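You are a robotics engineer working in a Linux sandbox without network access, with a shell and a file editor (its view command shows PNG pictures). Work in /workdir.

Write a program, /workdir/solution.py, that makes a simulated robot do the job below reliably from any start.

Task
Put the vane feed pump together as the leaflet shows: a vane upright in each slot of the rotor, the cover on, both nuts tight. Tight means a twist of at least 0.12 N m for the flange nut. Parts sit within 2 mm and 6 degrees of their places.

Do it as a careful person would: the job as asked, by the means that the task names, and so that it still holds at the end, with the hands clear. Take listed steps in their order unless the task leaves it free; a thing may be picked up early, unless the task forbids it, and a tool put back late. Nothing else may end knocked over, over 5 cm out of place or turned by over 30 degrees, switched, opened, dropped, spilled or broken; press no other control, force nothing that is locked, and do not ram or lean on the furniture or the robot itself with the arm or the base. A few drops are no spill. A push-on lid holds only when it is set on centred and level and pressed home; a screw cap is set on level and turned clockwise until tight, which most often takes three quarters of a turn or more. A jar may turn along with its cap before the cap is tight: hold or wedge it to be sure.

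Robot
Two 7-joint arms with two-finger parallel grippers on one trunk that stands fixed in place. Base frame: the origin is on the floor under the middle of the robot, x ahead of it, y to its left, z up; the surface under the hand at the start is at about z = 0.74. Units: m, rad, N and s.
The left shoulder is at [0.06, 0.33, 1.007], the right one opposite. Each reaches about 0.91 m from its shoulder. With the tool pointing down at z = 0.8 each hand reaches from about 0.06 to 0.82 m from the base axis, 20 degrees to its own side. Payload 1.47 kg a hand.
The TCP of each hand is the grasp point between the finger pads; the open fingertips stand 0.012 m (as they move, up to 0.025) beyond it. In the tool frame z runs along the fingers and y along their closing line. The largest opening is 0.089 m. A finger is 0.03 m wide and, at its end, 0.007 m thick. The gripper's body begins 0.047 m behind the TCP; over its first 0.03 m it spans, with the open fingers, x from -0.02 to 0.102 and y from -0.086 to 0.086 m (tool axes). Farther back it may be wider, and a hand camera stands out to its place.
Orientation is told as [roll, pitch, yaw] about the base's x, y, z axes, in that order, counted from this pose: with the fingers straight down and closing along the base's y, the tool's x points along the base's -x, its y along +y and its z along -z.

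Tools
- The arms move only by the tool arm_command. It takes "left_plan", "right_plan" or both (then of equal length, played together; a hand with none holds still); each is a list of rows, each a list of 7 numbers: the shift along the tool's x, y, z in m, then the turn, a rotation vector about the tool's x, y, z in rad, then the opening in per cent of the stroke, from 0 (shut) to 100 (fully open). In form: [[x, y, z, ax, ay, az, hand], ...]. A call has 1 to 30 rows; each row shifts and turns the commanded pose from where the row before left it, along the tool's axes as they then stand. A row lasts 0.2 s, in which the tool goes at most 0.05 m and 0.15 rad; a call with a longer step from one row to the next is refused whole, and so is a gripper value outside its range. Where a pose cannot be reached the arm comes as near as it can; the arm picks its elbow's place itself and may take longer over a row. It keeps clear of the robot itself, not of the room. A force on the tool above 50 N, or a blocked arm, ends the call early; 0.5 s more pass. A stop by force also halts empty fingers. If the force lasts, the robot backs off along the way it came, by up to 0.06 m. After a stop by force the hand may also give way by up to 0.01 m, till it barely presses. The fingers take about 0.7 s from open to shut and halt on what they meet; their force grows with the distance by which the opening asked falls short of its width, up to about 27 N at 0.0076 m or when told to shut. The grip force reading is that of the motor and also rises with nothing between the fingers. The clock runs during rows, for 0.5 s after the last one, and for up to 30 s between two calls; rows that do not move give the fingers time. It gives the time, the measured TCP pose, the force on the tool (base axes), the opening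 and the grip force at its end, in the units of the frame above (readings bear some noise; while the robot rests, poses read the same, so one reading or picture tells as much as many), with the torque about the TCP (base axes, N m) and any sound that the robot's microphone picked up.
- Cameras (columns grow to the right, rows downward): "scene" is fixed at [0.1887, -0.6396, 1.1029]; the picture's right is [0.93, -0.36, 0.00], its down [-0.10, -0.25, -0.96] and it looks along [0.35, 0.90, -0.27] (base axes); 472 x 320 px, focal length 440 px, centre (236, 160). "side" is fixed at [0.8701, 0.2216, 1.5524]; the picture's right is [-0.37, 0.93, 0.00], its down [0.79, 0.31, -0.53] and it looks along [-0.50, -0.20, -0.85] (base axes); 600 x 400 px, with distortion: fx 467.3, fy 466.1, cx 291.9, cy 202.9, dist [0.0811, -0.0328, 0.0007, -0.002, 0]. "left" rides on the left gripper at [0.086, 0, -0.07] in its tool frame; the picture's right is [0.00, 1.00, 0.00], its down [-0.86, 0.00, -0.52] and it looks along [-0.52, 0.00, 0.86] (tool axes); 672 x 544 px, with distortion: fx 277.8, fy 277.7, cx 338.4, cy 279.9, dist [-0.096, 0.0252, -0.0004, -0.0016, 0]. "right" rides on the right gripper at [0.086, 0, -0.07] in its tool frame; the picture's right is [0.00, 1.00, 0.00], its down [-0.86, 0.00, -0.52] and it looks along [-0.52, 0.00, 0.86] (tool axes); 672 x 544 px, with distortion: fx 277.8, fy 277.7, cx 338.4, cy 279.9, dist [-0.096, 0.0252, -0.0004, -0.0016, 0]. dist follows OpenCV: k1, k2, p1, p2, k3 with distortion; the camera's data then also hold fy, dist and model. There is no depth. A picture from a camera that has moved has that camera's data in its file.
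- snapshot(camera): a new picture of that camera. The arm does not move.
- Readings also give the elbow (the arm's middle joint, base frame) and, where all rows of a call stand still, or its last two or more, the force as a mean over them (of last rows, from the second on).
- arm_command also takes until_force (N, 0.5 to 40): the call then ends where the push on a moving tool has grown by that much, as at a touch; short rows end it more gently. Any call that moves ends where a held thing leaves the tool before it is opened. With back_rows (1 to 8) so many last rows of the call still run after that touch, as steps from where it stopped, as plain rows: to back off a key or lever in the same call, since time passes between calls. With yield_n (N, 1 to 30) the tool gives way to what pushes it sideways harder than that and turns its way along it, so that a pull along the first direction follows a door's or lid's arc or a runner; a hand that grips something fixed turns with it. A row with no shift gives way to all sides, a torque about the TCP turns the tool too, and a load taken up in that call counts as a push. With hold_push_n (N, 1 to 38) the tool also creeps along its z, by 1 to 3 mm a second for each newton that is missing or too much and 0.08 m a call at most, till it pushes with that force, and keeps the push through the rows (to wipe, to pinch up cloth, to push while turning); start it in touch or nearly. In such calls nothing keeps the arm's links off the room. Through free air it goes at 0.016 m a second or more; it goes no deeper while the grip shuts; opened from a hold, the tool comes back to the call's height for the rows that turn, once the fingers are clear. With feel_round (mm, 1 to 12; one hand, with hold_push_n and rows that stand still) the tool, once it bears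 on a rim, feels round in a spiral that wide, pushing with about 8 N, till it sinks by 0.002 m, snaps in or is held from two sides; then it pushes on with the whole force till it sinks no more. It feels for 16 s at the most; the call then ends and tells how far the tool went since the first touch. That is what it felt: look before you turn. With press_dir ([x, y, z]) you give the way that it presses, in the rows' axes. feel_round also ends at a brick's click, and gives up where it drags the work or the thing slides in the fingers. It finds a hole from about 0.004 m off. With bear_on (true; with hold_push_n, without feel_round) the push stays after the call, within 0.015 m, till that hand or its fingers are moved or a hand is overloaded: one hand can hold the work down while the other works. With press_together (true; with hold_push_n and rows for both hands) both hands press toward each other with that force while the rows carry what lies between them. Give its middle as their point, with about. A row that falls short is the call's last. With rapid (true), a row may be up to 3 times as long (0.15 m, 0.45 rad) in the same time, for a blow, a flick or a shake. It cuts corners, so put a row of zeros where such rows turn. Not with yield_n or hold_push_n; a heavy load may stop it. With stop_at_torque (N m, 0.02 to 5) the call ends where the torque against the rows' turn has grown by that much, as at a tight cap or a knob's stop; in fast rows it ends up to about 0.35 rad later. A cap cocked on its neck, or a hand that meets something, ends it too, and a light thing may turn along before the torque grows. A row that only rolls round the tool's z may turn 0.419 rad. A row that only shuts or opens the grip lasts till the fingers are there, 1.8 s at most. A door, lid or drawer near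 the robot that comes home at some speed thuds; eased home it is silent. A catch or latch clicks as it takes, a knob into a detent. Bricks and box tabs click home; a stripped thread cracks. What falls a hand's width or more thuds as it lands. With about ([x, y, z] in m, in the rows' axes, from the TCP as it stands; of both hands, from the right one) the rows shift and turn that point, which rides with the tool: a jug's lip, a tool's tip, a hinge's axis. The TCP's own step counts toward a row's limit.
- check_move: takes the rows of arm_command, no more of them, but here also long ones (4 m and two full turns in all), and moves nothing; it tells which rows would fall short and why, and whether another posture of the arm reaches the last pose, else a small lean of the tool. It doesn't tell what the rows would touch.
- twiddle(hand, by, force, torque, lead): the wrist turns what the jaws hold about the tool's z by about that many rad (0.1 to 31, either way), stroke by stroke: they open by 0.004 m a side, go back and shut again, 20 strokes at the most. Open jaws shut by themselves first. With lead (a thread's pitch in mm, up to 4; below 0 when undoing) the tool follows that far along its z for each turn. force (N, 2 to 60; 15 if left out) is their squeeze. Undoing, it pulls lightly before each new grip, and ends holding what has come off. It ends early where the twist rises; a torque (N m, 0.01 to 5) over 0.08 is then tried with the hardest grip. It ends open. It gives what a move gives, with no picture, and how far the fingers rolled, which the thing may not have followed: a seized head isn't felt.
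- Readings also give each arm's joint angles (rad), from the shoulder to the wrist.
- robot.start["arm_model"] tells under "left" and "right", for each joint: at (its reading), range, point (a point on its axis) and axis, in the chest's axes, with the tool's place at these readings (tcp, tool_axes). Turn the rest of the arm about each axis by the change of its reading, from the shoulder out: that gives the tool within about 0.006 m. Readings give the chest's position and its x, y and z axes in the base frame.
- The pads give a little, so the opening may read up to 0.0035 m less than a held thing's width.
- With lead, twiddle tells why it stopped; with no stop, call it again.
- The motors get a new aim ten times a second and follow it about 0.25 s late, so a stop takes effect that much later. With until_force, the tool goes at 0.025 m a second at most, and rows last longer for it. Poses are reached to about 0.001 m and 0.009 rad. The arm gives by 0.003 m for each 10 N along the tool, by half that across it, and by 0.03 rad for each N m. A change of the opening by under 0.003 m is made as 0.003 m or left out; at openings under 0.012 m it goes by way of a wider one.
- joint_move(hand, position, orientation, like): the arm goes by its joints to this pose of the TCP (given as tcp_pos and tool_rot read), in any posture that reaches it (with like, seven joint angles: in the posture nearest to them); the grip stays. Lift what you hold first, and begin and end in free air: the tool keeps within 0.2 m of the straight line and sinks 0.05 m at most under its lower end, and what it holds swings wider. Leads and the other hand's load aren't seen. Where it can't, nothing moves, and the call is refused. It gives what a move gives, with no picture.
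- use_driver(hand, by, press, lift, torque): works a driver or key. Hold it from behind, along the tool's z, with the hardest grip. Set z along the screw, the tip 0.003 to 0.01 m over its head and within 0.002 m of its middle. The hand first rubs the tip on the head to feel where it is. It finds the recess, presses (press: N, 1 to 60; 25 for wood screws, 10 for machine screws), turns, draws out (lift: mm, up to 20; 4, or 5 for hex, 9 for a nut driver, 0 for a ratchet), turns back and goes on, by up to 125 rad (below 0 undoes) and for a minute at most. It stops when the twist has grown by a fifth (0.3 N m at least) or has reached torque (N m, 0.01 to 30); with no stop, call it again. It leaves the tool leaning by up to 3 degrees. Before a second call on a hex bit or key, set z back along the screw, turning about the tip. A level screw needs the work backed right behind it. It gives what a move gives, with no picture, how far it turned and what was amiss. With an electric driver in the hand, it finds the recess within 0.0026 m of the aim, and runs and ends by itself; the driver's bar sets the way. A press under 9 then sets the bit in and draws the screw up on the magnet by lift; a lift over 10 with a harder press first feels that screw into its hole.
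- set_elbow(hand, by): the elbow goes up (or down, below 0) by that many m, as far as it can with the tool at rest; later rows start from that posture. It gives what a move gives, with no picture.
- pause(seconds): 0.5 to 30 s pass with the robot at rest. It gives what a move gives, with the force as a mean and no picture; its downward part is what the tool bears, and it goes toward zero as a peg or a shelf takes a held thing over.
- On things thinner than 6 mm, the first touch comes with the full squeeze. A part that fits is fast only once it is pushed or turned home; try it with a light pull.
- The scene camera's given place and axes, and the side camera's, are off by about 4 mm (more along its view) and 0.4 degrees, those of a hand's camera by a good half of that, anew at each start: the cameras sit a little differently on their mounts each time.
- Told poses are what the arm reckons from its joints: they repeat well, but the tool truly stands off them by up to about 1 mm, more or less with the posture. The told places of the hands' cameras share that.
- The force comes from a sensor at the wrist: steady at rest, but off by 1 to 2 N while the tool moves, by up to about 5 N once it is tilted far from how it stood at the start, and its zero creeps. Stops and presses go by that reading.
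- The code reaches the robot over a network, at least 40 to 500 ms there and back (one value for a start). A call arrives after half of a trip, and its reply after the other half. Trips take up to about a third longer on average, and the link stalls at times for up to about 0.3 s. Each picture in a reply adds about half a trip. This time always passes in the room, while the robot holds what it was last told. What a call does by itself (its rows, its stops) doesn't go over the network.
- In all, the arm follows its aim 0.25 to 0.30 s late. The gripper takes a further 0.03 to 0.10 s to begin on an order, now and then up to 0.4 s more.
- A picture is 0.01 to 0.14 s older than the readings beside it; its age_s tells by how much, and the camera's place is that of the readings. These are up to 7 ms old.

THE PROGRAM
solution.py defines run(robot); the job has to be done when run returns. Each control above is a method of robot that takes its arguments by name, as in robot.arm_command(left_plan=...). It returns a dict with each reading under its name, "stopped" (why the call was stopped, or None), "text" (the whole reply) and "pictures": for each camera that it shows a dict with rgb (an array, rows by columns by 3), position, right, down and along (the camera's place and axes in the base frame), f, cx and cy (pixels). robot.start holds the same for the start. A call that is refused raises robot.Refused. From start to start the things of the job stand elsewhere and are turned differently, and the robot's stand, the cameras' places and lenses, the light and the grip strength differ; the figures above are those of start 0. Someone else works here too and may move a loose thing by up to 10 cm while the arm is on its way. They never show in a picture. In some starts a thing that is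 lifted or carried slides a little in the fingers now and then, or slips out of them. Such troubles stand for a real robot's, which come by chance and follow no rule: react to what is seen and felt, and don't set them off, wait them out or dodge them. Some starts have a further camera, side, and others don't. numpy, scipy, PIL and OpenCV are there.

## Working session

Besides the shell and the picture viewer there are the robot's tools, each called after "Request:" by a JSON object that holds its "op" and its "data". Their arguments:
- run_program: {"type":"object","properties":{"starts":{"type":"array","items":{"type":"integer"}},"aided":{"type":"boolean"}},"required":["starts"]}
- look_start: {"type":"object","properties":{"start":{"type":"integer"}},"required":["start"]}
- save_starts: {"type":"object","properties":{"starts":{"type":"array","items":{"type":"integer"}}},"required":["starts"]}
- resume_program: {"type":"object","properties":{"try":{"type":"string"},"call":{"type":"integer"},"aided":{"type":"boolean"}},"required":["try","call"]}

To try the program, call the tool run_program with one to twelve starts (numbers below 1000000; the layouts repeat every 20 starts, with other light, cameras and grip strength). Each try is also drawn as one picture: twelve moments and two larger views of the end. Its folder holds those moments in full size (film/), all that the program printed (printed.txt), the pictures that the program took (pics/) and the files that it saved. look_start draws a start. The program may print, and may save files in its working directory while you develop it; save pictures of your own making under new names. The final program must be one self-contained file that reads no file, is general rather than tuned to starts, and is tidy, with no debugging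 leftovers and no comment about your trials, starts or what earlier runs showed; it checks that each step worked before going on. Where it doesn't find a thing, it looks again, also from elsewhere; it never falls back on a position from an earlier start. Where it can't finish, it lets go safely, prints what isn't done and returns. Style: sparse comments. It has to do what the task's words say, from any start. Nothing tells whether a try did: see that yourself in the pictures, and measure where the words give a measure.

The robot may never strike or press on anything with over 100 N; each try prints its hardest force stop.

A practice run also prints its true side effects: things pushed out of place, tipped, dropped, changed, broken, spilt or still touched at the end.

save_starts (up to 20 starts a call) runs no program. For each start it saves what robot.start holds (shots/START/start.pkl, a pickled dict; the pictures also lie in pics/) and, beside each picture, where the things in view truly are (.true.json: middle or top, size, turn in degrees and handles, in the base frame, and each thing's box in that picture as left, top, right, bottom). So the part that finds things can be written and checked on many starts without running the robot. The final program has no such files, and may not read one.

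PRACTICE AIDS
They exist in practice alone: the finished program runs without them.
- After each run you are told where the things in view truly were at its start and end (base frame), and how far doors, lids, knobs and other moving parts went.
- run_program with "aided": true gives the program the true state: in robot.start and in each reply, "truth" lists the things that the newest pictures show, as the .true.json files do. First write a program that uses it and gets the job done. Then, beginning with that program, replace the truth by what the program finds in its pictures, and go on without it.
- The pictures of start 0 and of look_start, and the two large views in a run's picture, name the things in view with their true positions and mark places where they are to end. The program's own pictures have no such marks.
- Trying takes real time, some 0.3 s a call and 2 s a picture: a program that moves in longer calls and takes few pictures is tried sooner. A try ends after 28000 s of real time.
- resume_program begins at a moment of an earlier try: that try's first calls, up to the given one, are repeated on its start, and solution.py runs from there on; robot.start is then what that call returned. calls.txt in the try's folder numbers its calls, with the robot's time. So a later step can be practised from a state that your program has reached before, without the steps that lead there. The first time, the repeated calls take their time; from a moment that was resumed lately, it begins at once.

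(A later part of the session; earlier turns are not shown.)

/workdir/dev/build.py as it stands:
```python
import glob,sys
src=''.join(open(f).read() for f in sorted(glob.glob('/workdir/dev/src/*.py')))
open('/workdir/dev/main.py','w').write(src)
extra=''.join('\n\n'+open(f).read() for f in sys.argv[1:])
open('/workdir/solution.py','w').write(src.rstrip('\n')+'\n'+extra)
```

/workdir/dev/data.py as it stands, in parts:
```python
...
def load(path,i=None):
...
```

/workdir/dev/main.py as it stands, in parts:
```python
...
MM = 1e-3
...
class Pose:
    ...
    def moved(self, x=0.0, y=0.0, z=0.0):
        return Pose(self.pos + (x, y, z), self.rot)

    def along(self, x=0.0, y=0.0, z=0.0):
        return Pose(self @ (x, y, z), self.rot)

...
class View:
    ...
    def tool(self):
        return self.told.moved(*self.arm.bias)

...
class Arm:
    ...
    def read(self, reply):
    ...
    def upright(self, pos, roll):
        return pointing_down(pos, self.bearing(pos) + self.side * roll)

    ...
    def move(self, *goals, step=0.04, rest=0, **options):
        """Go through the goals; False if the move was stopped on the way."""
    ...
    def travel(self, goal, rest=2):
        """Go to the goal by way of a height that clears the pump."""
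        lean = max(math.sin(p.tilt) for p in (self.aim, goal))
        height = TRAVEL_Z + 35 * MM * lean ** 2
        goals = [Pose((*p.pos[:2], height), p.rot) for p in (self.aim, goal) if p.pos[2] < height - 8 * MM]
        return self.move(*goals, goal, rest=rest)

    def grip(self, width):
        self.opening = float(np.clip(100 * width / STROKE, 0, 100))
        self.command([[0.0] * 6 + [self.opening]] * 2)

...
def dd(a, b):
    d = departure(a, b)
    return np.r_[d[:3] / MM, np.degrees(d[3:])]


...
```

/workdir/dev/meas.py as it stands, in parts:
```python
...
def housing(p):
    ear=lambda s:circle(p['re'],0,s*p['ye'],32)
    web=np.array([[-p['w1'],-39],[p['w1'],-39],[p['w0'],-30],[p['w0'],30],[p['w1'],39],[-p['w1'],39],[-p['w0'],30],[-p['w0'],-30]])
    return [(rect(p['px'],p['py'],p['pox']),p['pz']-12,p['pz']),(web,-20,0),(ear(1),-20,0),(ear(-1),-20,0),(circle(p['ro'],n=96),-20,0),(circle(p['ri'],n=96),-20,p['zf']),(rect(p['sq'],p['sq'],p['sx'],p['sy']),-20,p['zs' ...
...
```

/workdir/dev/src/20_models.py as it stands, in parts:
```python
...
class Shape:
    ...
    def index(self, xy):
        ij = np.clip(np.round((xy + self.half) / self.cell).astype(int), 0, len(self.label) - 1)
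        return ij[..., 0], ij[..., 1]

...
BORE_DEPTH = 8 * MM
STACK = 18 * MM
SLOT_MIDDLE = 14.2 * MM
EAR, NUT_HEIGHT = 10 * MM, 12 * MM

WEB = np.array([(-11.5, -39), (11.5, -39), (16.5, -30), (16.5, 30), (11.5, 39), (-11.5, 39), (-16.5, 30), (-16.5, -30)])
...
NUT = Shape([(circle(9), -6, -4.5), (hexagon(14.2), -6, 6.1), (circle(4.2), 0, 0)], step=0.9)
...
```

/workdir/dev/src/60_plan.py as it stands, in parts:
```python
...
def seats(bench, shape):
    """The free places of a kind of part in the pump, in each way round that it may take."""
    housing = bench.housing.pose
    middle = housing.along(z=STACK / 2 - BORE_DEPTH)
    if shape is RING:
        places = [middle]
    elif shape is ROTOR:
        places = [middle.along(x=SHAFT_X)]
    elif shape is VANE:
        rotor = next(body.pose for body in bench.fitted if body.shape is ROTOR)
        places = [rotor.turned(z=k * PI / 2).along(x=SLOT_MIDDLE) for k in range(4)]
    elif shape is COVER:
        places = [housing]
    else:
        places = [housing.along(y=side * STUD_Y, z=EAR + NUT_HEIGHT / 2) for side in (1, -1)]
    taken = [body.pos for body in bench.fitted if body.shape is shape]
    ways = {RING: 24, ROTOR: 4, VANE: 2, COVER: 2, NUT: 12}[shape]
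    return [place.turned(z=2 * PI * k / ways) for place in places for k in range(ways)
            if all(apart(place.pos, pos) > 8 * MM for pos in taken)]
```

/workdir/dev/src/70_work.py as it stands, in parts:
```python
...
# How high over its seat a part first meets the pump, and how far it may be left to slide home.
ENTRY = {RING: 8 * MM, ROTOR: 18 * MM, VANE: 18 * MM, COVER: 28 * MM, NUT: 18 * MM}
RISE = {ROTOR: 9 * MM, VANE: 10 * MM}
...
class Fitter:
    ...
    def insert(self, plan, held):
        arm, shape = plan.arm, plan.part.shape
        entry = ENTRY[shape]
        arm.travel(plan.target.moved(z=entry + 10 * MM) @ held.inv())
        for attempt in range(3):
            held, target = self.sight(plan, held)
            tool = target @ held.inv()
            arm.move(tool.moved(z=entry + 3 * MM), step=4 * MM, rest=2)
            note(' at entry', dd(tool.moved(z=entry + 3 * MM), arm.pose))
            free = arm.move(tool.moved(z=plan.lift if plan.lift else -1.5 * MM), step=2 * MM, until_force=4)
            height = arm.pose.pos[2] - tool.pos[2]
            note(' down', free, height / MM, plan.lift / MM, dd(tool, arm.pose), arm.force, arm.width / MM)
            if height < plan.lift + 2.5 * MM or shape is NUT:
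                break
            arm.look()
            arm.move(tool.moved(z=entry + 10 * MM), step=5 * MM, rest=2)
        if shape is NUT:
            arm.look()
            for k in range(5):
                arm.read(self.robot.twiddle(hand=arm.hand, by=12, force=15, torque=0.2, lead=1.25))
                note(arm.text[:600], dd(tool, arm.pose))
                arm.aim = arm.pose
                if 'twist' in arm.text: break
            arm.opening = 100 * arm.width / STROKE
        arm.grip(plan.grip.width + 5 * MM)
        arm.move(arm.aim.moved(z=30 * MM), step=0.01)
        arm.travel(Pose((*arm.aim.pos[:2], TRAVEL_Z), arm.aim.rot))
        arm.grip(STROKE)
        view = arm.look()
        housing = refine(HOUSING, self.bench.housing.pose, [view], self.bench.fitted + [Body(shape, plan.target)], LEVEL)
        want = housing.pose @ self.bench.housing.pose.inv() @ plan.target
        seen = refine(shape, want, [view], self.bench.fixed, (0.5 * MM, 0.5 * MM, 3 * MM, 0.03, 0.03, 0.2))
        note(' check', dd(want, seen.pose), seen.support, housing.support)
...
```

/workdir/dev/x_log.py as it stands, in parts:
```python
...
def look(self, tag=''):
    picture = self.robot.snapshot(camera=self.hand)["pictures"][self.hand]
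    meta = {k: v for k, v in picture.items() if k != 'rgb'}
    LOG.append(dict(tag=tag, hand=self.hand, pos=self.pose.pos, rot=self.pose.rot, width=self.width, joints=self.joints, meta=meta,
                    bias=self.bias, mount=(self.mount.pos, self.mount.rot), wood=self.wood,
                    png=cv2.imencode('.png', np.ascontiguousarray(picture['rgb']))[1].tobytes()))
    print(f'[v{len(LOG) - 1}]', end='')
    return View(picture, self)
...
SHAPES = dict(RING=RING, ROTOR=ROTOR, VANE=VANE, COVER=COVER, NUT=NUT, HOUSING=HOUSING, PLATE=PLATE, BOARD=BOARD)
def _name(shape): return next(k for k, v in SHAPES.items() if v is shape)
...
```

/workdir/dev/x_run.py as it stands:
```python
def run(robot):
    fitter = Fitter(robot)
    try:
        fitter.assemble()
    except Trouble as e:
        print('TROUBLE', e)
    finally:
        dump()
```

Request:
{"op": "resume_program", "data": {"try": "008_start2", "call": 187, "aided": true}}

```text
start 2: the program ran to its end; ended at 660 s after 19 calls; force stops 0; side effects: none; picture: runs/009_start2/film.png
truly, at the start (base frame, m): liner ring middle [0.562, 0.132, 0.761], turned 123.0 degrees; slotted rotor middle [0.385, 0.063, 0.761], turned -138.0 degrees; bronze vane middle [0.372, 0.111, 0.761], turned 125.0 degrees; bronze vane middle [0.394, -0.234, 0.761], turned -134.0 degrees; bronze vane middle [0.333, 0.037, 0.749], turned -95.0 degrees; bronze vane middle [0.342, -0.025, 0.749], turned -169.0 degrees; feed pump cover middle [0.528, -0.21, 0.77], turned -177.0 degrees; flange nut middle [0.356, 0.16, 0.758], turned -3.0 degrees; flange nut middle [0.477, 0.13, 0.758], turned 52.0 degrees; feed pump housing middle [0.495, -0.025, 0.795], turned -90.0 degrees; short job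 board middle [0.46, -0.025, 0.746], turned -90.0 degrees; brown carton left wall middle [0.46, -0.345, 0.748], turned to 2.0 degrees (shut 90.0, open 0.0); brown carton left bottom flap middle [0.375, -0.345, 0.748], turned to 0.0 degrees (shut 90.0, open 0.0); folded grey t-shirt middle [0.473, 0.351, 0.769], turned -89.0 degrees; brown carton left top flap middle [0.545, -0.345, 0.748], turned to 0.0 degrees (shut 90.0, open 0.0); brown carton middle [0.46, -0.375, 0.742], turned -90.0 degrees
truly, at the end (base frame, m): liner ring middle [0.495, -0.025, 0.811], turned 101.0 degrees; slotted rotor middle [0.497, -0.025, 0.811], turned -179.0 degrees; bronze vane middle [0.497, -0.039, 0.811], turned 90.0 degrees; bronze vane middle [0.497, -0.011, 0.811], turned -89.0 degrees; bronze vane middle [0.483, -0.026, 0.811], turned 2.0 degrees; bronze vane middle [0.511, -0.025, 0.811], turned 180.0 degrees; feed pump cover middle [0.495, -0.025, 0.83], turned -91.0 degrees; flange nut middle [0.495, 0.018, 0.828], turned -178.0 degrees; flange nut middle [0.495, -0.068, 0.828], turned -25.0 degrees; feed pump housing middle [0.495, -0.025, 0.795], turned -90.0 degrees; short job board middle [0.46, -0.025, 0.746], turned -90.0 degrees; feed pump leaflet middle [0.768, -0.048, 0.873], turned -85.0 degrees; folded grey t-shirt middle [0.473, 0.351, 0.769], turned -89.0 degrees; folded grey t-shirt middle [0.491, 0.356, 0.749], turned -91.0 degrees; brown carton left wall middle [0.46, -0.345, 0.748], turned to 2.0 degrees (shut 90.0, open 0.0); brown carton left top flap middle [0.545, -0.345, 0.748], turned to 0.0 degrees (shut 90.0, open 0.0)
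truly, parts that move: brown carton left wall turns from 90 (shut) to 0 (open) degrees: 2 at the start, 2 to 2 on the way, 2 at the end; brown carton left bottom flap turns from 90 (shut) to 0 (open) degrees: 0 at the start, 0 to 0 on the way, 0 at the end; brown carton left top flap turns from 90 (shut) to 0 (open) degrees: 0 at the start, 0 to 0 on the way, 0 at the end; brown carton front bottom flap turns from 90 (shut) to 0 (open) degrees: 0 at the start, 0 to 0 on the way, 0 at the end; brown carton front top flap turns from 90 (shut) to 0 (open) degrees: 0 at the start, 0 to 0 on the way, 0 at the end; brown carton back bottom flap turns from 90 (shut) to 0 (open) degrees: 0 at the start, 0 to 0 on the way, 0 at the end
4, 0.014, 1.984] 0.0224 [0.3, -0.1, 0.7] [0.0, 0.06, 0.0] None ['fingers rolled: 6.004', 'strokes: 3'] ['stopped', 'text', 'clock', 'chest position', 'chest axes', 'fingers rolled', 'strokes', 'truth', 'pictures']
    [('cover', [0.495, -0.025, 0.83], -89.0, 1, [0.811, 0.849]), ('e nut', [0.495, 0.018, 0.83], 24.0, 0, [0.824, 0.836]), ('e nut', [0.495, -0.068, 0.828], -25.0, 0, [0.822, 0.834])]
611.1 [0.4938, 0.0189, 0.8562] [-0.016, 0.016, 2.358] 0.0224 [-0.1, 0.4, 0.5] [-0.08, -0.01, 0.01] None ['fingers rolled: 6.004', 'strokes: 3'] ['stopped', 'text', 'clock', 'chest position', 'chest axes', 'fingers rolled', 'strokes', 'truth', 'pictures']
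    [('cover', [0.495, -0.025, 0.83], -89.0, 1, [0.811, 0.849]), ('e nut', [0.495, 0.018, 0.829], 45.0, 0, [0.823, 0.835]), ('e nut', [0.495, -0.068, 0.828], -25.0, 0, [0.822, 0.834])]
636.1 [0.494, 0.0187, 0.8557] [-0.002, 0.028, 3.089] 0.022 [0.5, 0.4, 0.2] [-0.07, 0.09, 0.0] it turns too hard, or the strokes slip, at about 0.19 N m ['fingers rolled: 2.391', 'strokes: 3', 'stopped: it turns too hard, or the strokes slip, at about 0.19 N m'] ['stopped', 'text', 'clock', 'chest position', 'chest axes', 'fingers rolled', 'strokes', 'truth', 'pictures']
    [('cover', [0.495, -0.025, 0.83], -90.0, 0, [0.811, 0.849]), ('e nut', [0.495, 0.018, 0.828], -144.0, 0, [0.822, 0.834]), ('e nut', [0.495, -0.068, 0.828], -25.0, 0, [0.822, 0.834])]
648.2 [0.494, 0.0188, 0.8557] [-0.007, 0.028, 2.754] 0.0236 [-0.2, -0.2, 0.1] [0.02, -0.01, 0.0] the twist at the wrist rose to the torque asked for ['fingers rolled: 0.035', 'strokes: 2', 'stopped: the twist at the wrist rose to the torque asked for'] ['stopped', 'text', 'clock', 'chest position', 'chest axes', 'fingers rolled', 'strokes', 'truth', 'pictures']
    [('cover', [0.495, -0.025, 0.83], -91.0, 0, [0.811, 0.848]), ('e nut', [0.495, 0.018, 0.828], -167.0, 0, [0.822, 0.834]), ('e nut', [0.495, -0.068, 0.828], -25.0, 0, [0.822, 0.834])]
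659.6 [0.4937, 0.0189, 0.8558] [-0.009, 0.025, 2.653] 0.0232 [0.2, -0.5, 0.3] [0.06, 0.04, 0.01] the twist at the wrist rose to the torque asked for ['fingers rolled: 0.017', 'strokes: 2', 'stopped: the twist at the wrist rose to the torque asked for'] ['stopped', 'text', 'clock', 'chest position', 'chest axes', 'fingers rolled', 'strokes', 'truth', 'pictures']
    [('cover', [0.495, -0.025, 0.83], -91.0, 0, [0.811, 0.848]), ('e nut', [0.495, 0.018, 0.828], -178.0, 0, [0.822, 0.834]), ('e nut', [0.495, -0.068, 0.828], -25.0, 0, [0.822, 0.834])]
```

```bash
cd /workdir/runs/009_start2 && cut -c1-230 printed.txt | head -14
```

```text
    [('cover', [0.495, -0.025, 0.83], -89.0, 1, [0.811, 0.849]), ('e nut', [0.496, 0.02, 0.844], 1.0, 1, [0.838, 0.85]), ('e nut', [0.495, -0.068, 0.828], -26.0, 0, [0.822, 0.834])]
485.9 [0.4941, 0.0192, 0.8625] [0.016, 0.014, -2.344] 0.0228 [0.0, -0.5, -0.1] [0.07, 0.01, 0.01] None ['fingers rolled: 6.004', 'strokes: 6'] ['stopped', 'text', 'clock', 'chest position', 'chest axes', 'fingers rolled', 'strokes
    [('cover', [0.495, -0.025, 0.83], -89.0, 1, [0.811, 0.849]), ('e nut', [0.495, 0.018, 0.835], -27.0, 0, [0.829, 0.841]), ('e nut', [0.495, -0.068, 0.828], -26.0, 0, [0.822, 0.834])]
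505.0 [0.4943, 0.0193, 0.8615] [-0.014, -0.007, 1.077] 0.0243 [0.5, 0.3, 0.0] [-0.07, 0.1, 0.0] None ['fingers rolled: 6.004', 'strokes: 3'] ['stopped', 'text', 'clock', 'chest position', 'chest axes', 'fingers rolled', 'strokes',
    [('cover', [0.495, -0.025, 0.83], -89.0, 1, [0.811, 0.849]), ('e nut', [0.495, 0.018, 0.833], -28.0, 0, [0.827, 0.839]), ('e nut', [0.495, -0.068, 0.828], -26.0, 0, [0.822, 0.834])]
531.5 [0.4938, 0.019, 0.86] [-0.024, -0.002, 1.361] 0.0224 [0.4, -0.1, 0.4] [0.01, 0.08, -0.01] None ['fingers rolled: 6.004', 'strokes: 3'] ['stopped', 'text', 'clock', 'chest position', 'chest axes', 'fingers rolled', 'strokes',
    [('cover', [0.495, -0.025, 0.83], -89.0, 1, [0.811, 0.849]), ('e nut', [0.495, 0.018, 0.832], -12.0, 0, [0.826, 0.838]), ('e nut', [0.495, -0.068, 0.828], -25.0, 0, [0.822, 0.834])]
558.5 [0.4939, 0.0185, 0.8591] [-0.025, 0.005, 1.642] 0.0224 [-0.1, -0.2, 0.7] [0.01, 0.01, -0.01] None ['fingers rolled: 6.004', 'strokes: 3'] ['stopped', 'text', 'clock', 'chest position', 'chest axes', 'fingers rolled', 'stroke
    [('cover', [0.495, -0.025, 0.83], -89.0, 1, [0.811, 0.849]), ('e nut', [0.495, 0.018, 0.831], 4.0, 0, [0.825, 0.837]), ('e nut', [0.495, -0.068, 0.828], -25.0, 0, [0.822, 0.834])]
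584.8 [0.4941, 0.0186, 0.8578] [-0.024, 0.014, 1.984] 0.0224 [0.3, -0.1, 0.7] [0.0, 0.06, 0.0] None ['fingers rolled: 6.004', 'strokes: 3'] ['stopped', 'text', 'clock', 'chest position', 'chest axes', 'fingers rolled', 'strokes', 
    [('cover', [0.495, -0.025, 0.83], -89.0, 1, [0.811, 0.849]), ('e nut', [0.495, 0.018, 0.83], 24.0, 0, [0.824, 0.836]), ('e nut', [0.495, -0.068, 0.828], -25.0, 0, [0.822, 0.834])]
611.1 [0.4938, 0.0189, 0.8562] [-0.016, 0.016, 2.358] 0.0224 [-0.1, 0.4, 0.5] [-0.08, -0.01, 0.01] None ['fingers rolled: 6.004', 'strokes: 3'] ['stopped', 'text', 'clock', 'chest position', 'chest axes', 'fingers rolled', 'stroke
    [('cover', [0.495, -0.025, 0.83], -89.0, 1, [0.811, 0.849]), ('e nut', [0.495, 0.018, 0.829], 45.0, 0, [0.823, 0.835]), ('e nut', [0.495, -0.068, 0.828], -25.0, 0, [0.822, 0.834])]
636.1 [0.494, 0.0187, 0.8557] [-0.002, 0.028, 3.089] 0.022 [0.5, 0.4, 0.2] [-0.07, 0.09, 0.0] it turns too hard, or the strokes slip, at about 0.19 N m ['fingers rolled: 2.391', 'strokes: 3', 'stopped: it turns too hard, or the st
```

```bash
cd /workdir && cat > solution.py <<'EOF'
import numpy as np
def extra(r):
    return [l for l in r['text'].split('\n') if not l.startswith(('left_','right_','clock','chest'))]
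def show(r):
    print(r['clock'], r['right_tcp_pos'], r['right_width'], r['right_moment'], extra(r), end='')
def nut(robot):
    r = robot.snapshot(camera='right')
    print('   ', [(t['yaw'], t['foot_top_z'][0]) for t in r['truth'] if 'nut' in t['name'] or 'cover' in t['name']])
def run(robot):
    nut(robot)
    for tq in (0.12, 0.2, 0.2, 0.25, 0.25, 0.3, 0.3, 0.4, 0.4, 0.6):
        r = robot.twiddle(hand='right', by=2, force=15, torque=tq, lead=1.25)
        print(tq, end=' '); show(r); nut(robot)
EOF
```

```text
(no output)
```

Request:
{"op": "resume_program", "data": {"try": "008_start2", "call": 191, "aided": true}}

```text
start 2: the program ran to its end; ended at 770 s after 21 calls; force stops 0; side effects: none; picture: runs/010_start2/film.png
truly, at the start (base frame, m): liner ring middle [0.562, 0.132, 0.761], turned 123.0 degrees; slotted rotor middle [0.385, 0.063, 0.761], turned -138.0 degrees; bronze vane middle [0.372, 0.111, 0.761], turned 125.0 degrees; bronze vane middle [0.394, -0.234, 0.761], turned -134.0 degrees; bronze vane middle [0.333, 0.037, 0.749], turned -95.0 degrees; bronze vane middle [0.342, -0.025, 0.749], turned -169.0 degrees; feed pump cover middle [0.528, -0.21, 0.77], turned -177.0 degrees; flange nut middle [0.356, 0.16, 0.758], turned -3.0 degrees; flange nut middle [0.477, 0.13, 0.758], turned 52.0 degrees; feed pump housing middle [0.495, -0.025, 0.795], turned -90.0 degrees; short job board middle [0.46, -0.025, 0.746], turned -90.0 degrees; brown carton left wall middle [0.46, -0.345, 0.748], turned to 2.0 degrees (shut 90.0, open 0.0); brown carton left bottom flap middle [0.375, -0.345, 0.748], turned to 0.0 degrees (shut 90.0, open 0.0); folded grey t-shirt middle [0.473, 0.351, 0.769], turned -89.0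 degrees; brown carton left top flap middle [0.545, -0.345, 0.748], turned to 0.0 degrees (shut 90.0, open 0.0); brown carton middle [0.46, -0.375, 0.742], turned -90.0 degrees
truly, at the end (base frame, m): feed pump cover middle [0.495, -0.025, 0.83], turned -91.0 degrees; flange nut middle [0.495, 0.018, 0.828], turned 176.0 degrees; flange nut middle [0.495, -0.068, 0.828], turned -25.0 degrees; feed pump housing middle [0.495, -0.025, 0.795], turned -90.0 degrees; short job board middle [0.46, -0.025, 0.746], turned -90.0 degrees; feed pump leaflet middle [0.768, -0.048, 0.873], turned -85.0 degrees; folded grey t-shirt middle [0.473, 0.351, 0.769], turned -89.0 degrees; folded grey t-shirt middle [0.491, 0.356, 0.749], turned -91.0 degrees; brown carton left wall middle [0.46, -0.345, 0.748], turned to 2.0 degrees (shut 90.0, open 0.0); brown carton left top flap middle [0.545, -0.345, 0.748], turned to 0.0 degrees (shut 90.0, open 0.0); brown carton left bottom flap middle [0.375, -0.345, 0.748], turned to 0.0 degrees (shut 90.0, open 0.0); brown carton middle [0.46, -0.375, 0.742], turned -90.0 degrees; brown carton front top flap middle [0.549, -0.375, 0.742], turned to 0.0 degrees (shut 90.0, open 0.0); brown carton front bottom flap middle [0.371, -0.375, 0.742], turned to 0.0 degrees (shut 90.0, open 0.0); valve holder middle [0.435, 0.674, 0.763], turned -90.0 degrees
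truly, parts that move: brown carton left wall turns from 90 (shut) to 0 (open) degrees: 2 at the start, 2 to 2 on the way, 2 at the end; brown carton left bottom flap turns from 90 (shut) to 0 (open) degrees: 0 at the start, 0 to 0 on the way, 0 at the end; brown carton left top flap turns from 90 (shut) to 0 (open) degrees: 0 at the start, 0 to 0 on the way, 0 at the end; brown carton front top flap turns from 90 (shut) to 0 (open) degrees: 0 at the start, 0 to 0 on the way, 0 at the end; brown carton front bottom flap turns from 90 (shut) to 0 (open) degrees: 0 at the start, 0 to 0 on the way, 0 at the end
    [(-90.0, 0.811), (-82.0, 0.822), (-25.0, 0.822)]
0.12 616.2 [0.4949, 0.0189, 0.8544] 0.0243 [-0.03, 0.02, 0.0] ['fingers rolled: 0.297', 'strokes: 2', 'stopped: the twist at the wrist rose to the torque asked for']    [(-90.0, 0.811), (-110.0, 0.822), (-25.0, 0.822)]
0.2 631.0 [0.4948, 0.0188, 0.8543] 0.0243 [0.02, -0.02, -0.01] ['fingers rolled: 0.716', 'strokes: 2', 'stopped: the twist at the wrist rose to the torque asked for']    [(-91.0, 0.811), (-146.0, 0.822), (-25.0, 0.822)]
0.2 642.1 [0.4946, 0.019, 0.8542] 0.0224 [0.0, -0.04, 0.0] ['fingers rolled: 0.035', 'strokes: 2', 'stopped: the twist at the wrist rose to the torque asked for']    [(-91.0, 0.811), (-152.0, 0.822), (-25.0, 0.822)]
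0.25 653.7 [0.4946, 0.0189, 0.8542] 0.0224 [-0.02, 0.06, 0.0] ['fingers rolled: 0.035', 'strokes: 2', 'stopped: the twist at the wrist rose to the torque asked for']    [(-91.0, 0.811), (-163.0, 0.822), (-25.0, 0.822)]
0.25 665.3 [0.4946, 0.0191, 0.8542] 0.0224 [0.01, 0.03, 0.0] ['fingers rolled: 0.017', 'strokes: 2', 'stopped: the twist at the wrist rose to the torque asked for']    [(-91.0, 0.811), (-171.0, 0.822), (-25.0, 0.822)]
0.3 676.9 [0.4946, 0.0194, 0.8542] 0.0224 [0.07, 0.04, 0.0] ['fingers rolled: 0.035', 'strokes: 2', 'stopped: the twist at the wrist rose to the torque asked for']    [(-91.0, 0.811), (179.0, 0.822), (-25.0, 0.822)]
0.3 705.9 [0.4946, 0.0185, 0.8543] 0.0224 [-0.02, 0.06, 0.01] ['fingers rolled: 2.007', 'strokes: 4']    [(-91.0, 0.811), (177.0, 0.822), (-25.0, 0.822)]
0.4 727.1 [0.4951, 0.0185, 0.854] 0.0224 [-0.01, 0.01, 0.01] ['fingers rolled: 2.007', 'strokes: 2']    [(-91.0, 0.811), (177.0, 0.822), (-25.0, 0.822)]
0.4 749.4 [0.4949, 0.0191, 0.8535] 0.0232 [0.03, 0.01, 0.01] ['fingers rolled: 2.007', 'strokes: 3']    [(-91.0, 0.811), (176.0, 0.822), (-25.0, 0.822)]
0.6 770.0 [0.4939, 0.0182, 0.853] 0.0236 [0.06, 0.0, 0.01] ['fingers rolled: 2.007', 'strokes: 2']    [(-91.0, 0.811), (176.0, 0.822), (-25.0, 0.822)]
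```

```bash
cd /workdir/dev && cat > x_t.py <<'EOF'
def run(robot):
    rng = np.random.default_rng(0)
    np.set_printoptions(precision=2, suppress=True, linewidth=200)
    for hand in ('right',):
        arm = Arm(robot, hand)
        for roll in (1.5, 4.0):
            base = arm.upright((0.5, 0.0, 0.95), roll)
            arm.travel(base.moved(z=0.02))
            for name, dist, kw in [('plain 8/4 rest2', 8, dict(step=4*MM, rest=2)), ('plain 8/8 rest0', 8, dict(step=9*MM)), ('plain 8/8 rest2', 8, dict(step=9*MM, rest=2)),
                             ('force 10/2', 10, dict(step=2*MM, until_force=4)), ('force 10/5', 10, dict(step=5.2*MM, until_force=4)), ('force 9/3', 9, dict(step=3.1*MM, until_force=4))]:
                E = []
                for k in range(8):
                    arm.move(base.moved(*(rng.normal(size=2)*0.7*MM), dist*MM), rest=1)
                    arm.move(base, **kw)
                    E.append(dd(base, arm.pose))
                E = np.array(E)
                print(roll, name, 'mean', E.mean(0), 'sd', E.std(0), 'max lat', np.hypot(E[:, 0], E[:, 1]).max().round(2))
            for k in range(5):
                arm.move(base, rest=5); print('   idle', dd(base, arm.pose), arm.joints)
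EOF
python3 build.py x_t.py
```

```text
(no output)
```

Request:
{"op": "run_program", "data": {"starts": [2]}}

```text
start 2: the program ran to its end; ended at 259 s after 204 calls; force stops 0; side effects: none; picture: runs/011_start2/film.png
truly, at the start (base frame, m): liner ring middle [0.562, 0.132, 0.761], turned 123.0 degrees; slotted rotor middle [0.385, 0.063, 0.761], turned -138.0 degrees; bronze vane middle [0.372, 0.111, 0.761], turned 125.0 degrees; bronze vane middle [0.394, -0.234, 0.761], turned -134.0 degrees; bronze vane middle [0.333, 0.037, 0.749], turned -95.0 degrees; bronze vane middle [0.342, -0.025, 0.749], turned -169.0 degrees; feed pump cover middle [0.528, -0.21, 0.77], turned -177.0 degrees; flange nut middle [0.356, 0.16, 0.758], turned -3.0 degrees; flange nut middle [0.477, 0.13, 0.758], turned 52.0 degrees; feed pump housing middle [0.495, -0.025, 0.795], turned -90.0 degrees; short job board middle [0.46, -0.025, 0.746], turned -90.0 degrees; brown carton left wall middle [0.46, -0.345, 0.748], turned to 2.0 degrees (shut 90.0, open 0.0); brown carton left bottom flap middle [0.375, -0.345, 0.748], turned to 0.0 degrees (shut 90.0, open 0.0); folded grey t-shirt middle [0.473, 0.351, 0.769], turned -89.0 degrees; brown carton left top flap middle [0.545, -0.345, 0.748], turned to 0.0 degrees (shut 90.0, open 0.0); brown carton middle [0.46, -0.375, 0.742], turned -90.0 degrees
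truly, at the end (base frame, m): liner ring middle [0.562, 0.132, 0.761], turned 123.0 degrees; slotted rotor middle [0.385, 0.063, 0.761], turned -138.0 degrees; bronze vane middle [0.372, 0.111, 0.761], turned 125.0 degrees; bronze vane middle [0.394, -0.234, 0.761], turned -134.0 degrees; bronze vane middle [0.333, 0.037, 0.749], turned -95.0 degrees; bronze vane middle [0.342, -0.025, 0.749], turned -169.0 degrees; feed pump cover middle [0.528, -0.21, 0.77], turned -177.0 degrees; flange nut middle [0.356, 0.16, 0.758], turned -3.0 degrees; flange nut middle [0.477, 0.13, 0.758], turned 52.0 degrees; feed pump housing middle [0.495, -0.025, 0.795], turned -90.0 degrees; short job board middle [0.46, -0.025, 0.746], turned -90.0 degrees; feed pump leaflet middle [0.768, -0.048, 0.873], turned -85.0 degrees; folded grey t-shirt middle [0.473, 0.351, 0.769], turned -89.0 degrees; folded grey t-shirt middle [0.491, 0.356, 0.749], turned -91.0 degrees; brown carton left wall middle [0.46, -0.345, 0.748], turned to 2.0 degrees (shut 90.0, open 0.0); brown carton left top flap middle [0.545, -0.345, 0.748], turned to 0.0 degrees (shut 90.0, open 0.0)
truly, parts that move: brown carton left wall turns from 90 (shut) to 0 (open) degrees: 2 at the start, 2 to 2 on the way, 2 at the end; brown carton left bottom flap turns from 90 (shut) to 0 (open) degrees: 0 at the start, 0 to 0 on the way, 0 at the end; brown carton left top flap turns from 90 (shut) to 0 (open) degrees: 0 at the start, 0 to 0 on the way, 0 at the end
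1.5 plain 8/4 rest2 mean [-0.54 -0.43  0.52 -0.07 -0.06 -0.19] sd [0.24 0.35 0.32 0.06 0.   0.  ] max lat 1.1
1.5 plain 8/8 rest0 mean [-0.37 -0.6   0.69 -0.   -0.07 -0.19] sd [0.33 0.31 0.28 0.   0.04 0.  ] max lat 1.32
1.5 plain 8/8 rest2 mean [-0.53 -0.66  0.97 -0.01 -0.06 -0.19] sd [0.23 0.22 0.19 0.04 0.   0.  ] max lat 1.22
1.5 force 10/2 mean [-0.55 -0.32  0.96 -0.04 -0.06 -0.19] sd [0.39 0.33 0.81 0.06 0.   0.  ] max lat 1.3
1.5 force 10/5 mean [ 0.13  0.08 -0.09 -0.   -0.06 -0.19] sd [0.33 0.32 0.36 0.   0.   0.  ] max lat 0.8
1.5 force 9/3 mean [ 0.16 -0.05 -0.01 -0.   -0.06 -0.19] sd [0.17 0.26 0.2  0.   0.   0.  ] max lat 0.58
   idle [-0.07  0.08 -0.1  -0.11 -0.06 -0.19] [ 1.4   0.41 -0.89  1.72  0.34  1.17 -1.87]
   idle [-0.07  0.08 -0.1  -0.11 -0.06 -0.19] [ 1.4   0.41 -0.89  1.72  0.34  1.17 -1.87]
   idle [-0.07  0.08 -0.1  -0.11 -0.06 -0.19] [ 1.4   0.41 -0.89  1.72  0.34  1.17 -1.87]
   idle [-0.07  0.08 -0.1  -0.11 -0.06 -0.19] [ 1.4   0.41 -0.89  1.72  0.34  1.17 -1.87]
   idle [-0.07  0.08 -0.1  -0.11 -0.06 -0.19] [ 1.4   0.41 -0.89  1.72  0.34  1.17 -1.87]
4.0 plain 8/4 rest2 mean [-0.63 -0.09  0.66  0.    0.23 -0.01] sd [0.27 0.29 0.27 0.   0.   0.  ] max lat 1.0
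4.0 plain 8/8 rest0 mean [-0.78  0.04  0.96 -0.01  0.21  0.02] sd [0.35 0.33 0.21 0.04 0.04 0.05] max lat 1.39
4.0 plain 8/8 rest2 mean [-0.81  0.02  0.81  0.    0.23 -0.01] sd [0.27 0.08 0.17 0.   0.   0.  ] max lat 1.32
4.0 force 10/2 mean [-0.36 -0.05  1.29 -0.    0.23  0.  ] sd [0.73 0.3  0.91 0.   0.   0.04] max lat 1.48
4.0 force 10/5 mean [ 0.69 -0.3  -0.04 -0.01  0.23  0.02] sd [0.3  0.2  0.23 0.04 0.   0.05] max lat 1.3
4.0 force 9/3 mean [ 0.64 -0.28  0.02 -0.01  0.23  0.06] sd [0.29 0.26 0.27 0.04 0.   0.06] max lat 0.95
   idle [ 0.62 -0.44 -0.5   0.    0.23 -0.01] [ 1.66  0.71 -1.35  1.69  0.71  1.33  0.4 ]
   idle [ 0.6  -0.54 -0.5   0.    0.23 -0.01] [ 1.66  0.71 -1.35  1.69  0.71  1.33  0.4 ]
   idle [ 0.6  -0.54 -0.5   0.    0.23 -0.01] [ 1.66  0.71 -1.35  1.69  0.71  1.33  0.4 ]
   idle [ 0.6  -0.54 -0.5   0.    0.23 -0.01] [ 1.66  0.71 -1.35  1.69  0.71  1.33  0.4 ]
   idle [ 0.6  -0.54 -0.5   0.    0.23 -0.01] [ 1.66  0.71 -1.35  1.69  0.71  1.33  0.4 ]
```

```bash
cd /workdir/dev && cat >> x_log.py <<'EOF'


class Counted:
    def __init__(self, robot, calls=0):
        self._robot, self.calls, self.Refused, self.start, self.last = robot, calls, robot.Refused, robot.start, {}
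    def __getattr__(self, name):
        def call(**k):
            self.calls += 1
            self.last = getattr(self._robot, name)(**k)
            return self.last
        return call

def _pack(o):
    if isinstance(o, Shape): return ('#shape', _name(o))
    if isinstance(o, Counted): return ('#robot',)
    if isinstance(o, (Pose, Body, Arm, Bench, Fitter, Plan, Grip)): return ('#obj', type(o).__name__, id(o), {k: _pack(v) for k, v in vars(o).items()})
    if isinstance(o, list): return [_pack(v) for v in o]
    return o

def _unpack(o, robot, memo):
    if isinstance(o, list): return [_unpack(v, robot, memo) for v in o]
    if isinstance(o, tuple) and o and isinstance(o[0], str) and o[0][0] == '#':
        if o[0] == '#shape': return SHAPES[o[1]]
        if o[0] == '#robot': return robot
        if o[2] not in memo:
            memo[o[2]] = x = object.__new__(globals()[o[1]])
            vars(x).update({k: _unpack(v, robot, memo) for k, v in o[3].items()})
        return memo[o[2]]
    return o

CHECKS = {}
def checkpoint(fitter, *more):
    CHECKS[fitter.robot.calls] = __import__('zlib').compress(pickle.dumps(_pack([fitter, *more])))
    print(f'<{fitter.robot.calls}>', end='')

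def restore(robot, run, call):
    import glob, zlib
    c = pickle.load(open(sorted(glob.glob(f'/workdir/runs/{run}*/checks.pkl'))[0], 'rb'))[call]
    return _unpack(pickle.loads(zlib.decompress(c)), Counted(robot, call) if robot else None, {})

_dump = dump
def dump():
    _dump()
    pickle.dump(CHECKS, open('checks.pkl', 'wb'))

_fit, _insert = Fitter.fit, Fitter.insert
def fit(self, *a):
    checkpoint(self)
    return _fit(self, *a)
def insert(self, *a):
    checkpoint(self, *a)
    return _insert(self, *a)
Fitter.fit, Fitter.insert = fit, insert
EOF
sed -i 's/fitter = Fitter(robot)/fitter = Fitter(Counted(robot))/' x_run.py
python3 - <<'EOF'
p='src/20_models.py'; s=open(p).read()
s=s.replace('''EAR, NUT_HEIGHT = 10 * MM, 12 * MM
''','''COVER_GAP = STACK - 2 * BORE_DEPTH
EAR, NUT_HEIGHT = 10 * MM, 12 * MM
''')
open(p,'w').write(s)
p='src/60_plan.py'; s=open(p).read()
s=s.replace("places = [housing]\n","places = [housing.along(z=COVER_GAP)]\n").replace("z=EAR + NUT_HEIGHT / 2)","z=COVER_GAP + EAR + NUT_HEIGHT / 2)")
open(p,'w').write(s)
p='src/70_work.py'; s=open(p).read()
s=s.replace("COVER: 28 * MM, NUT: 18 * MM}","COVER: 26 * MM, NUT: 16 * MM}")
a=s.index("        if shape is NUT:\n            arm.look()"); b=s.index("        arm.grip(plan.grip.width + 5 * MM)")
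s=s[:a]+s[b:]
s=s.replace("step=2 * MM, until_force=4","step=3 * MM, until_force=5")
s=s.replace("arm.move(tool.moved(z=entry + 3 * MM), step=4 * MM, rest=2)","arm.move(tool.moved(z=entry + 3 * MM), step=3 * MM, until_force=5)")
open(p,'w').write(s)
EOF
python3 build.py x_log.py x_run.py
```

```text
(no output)
```

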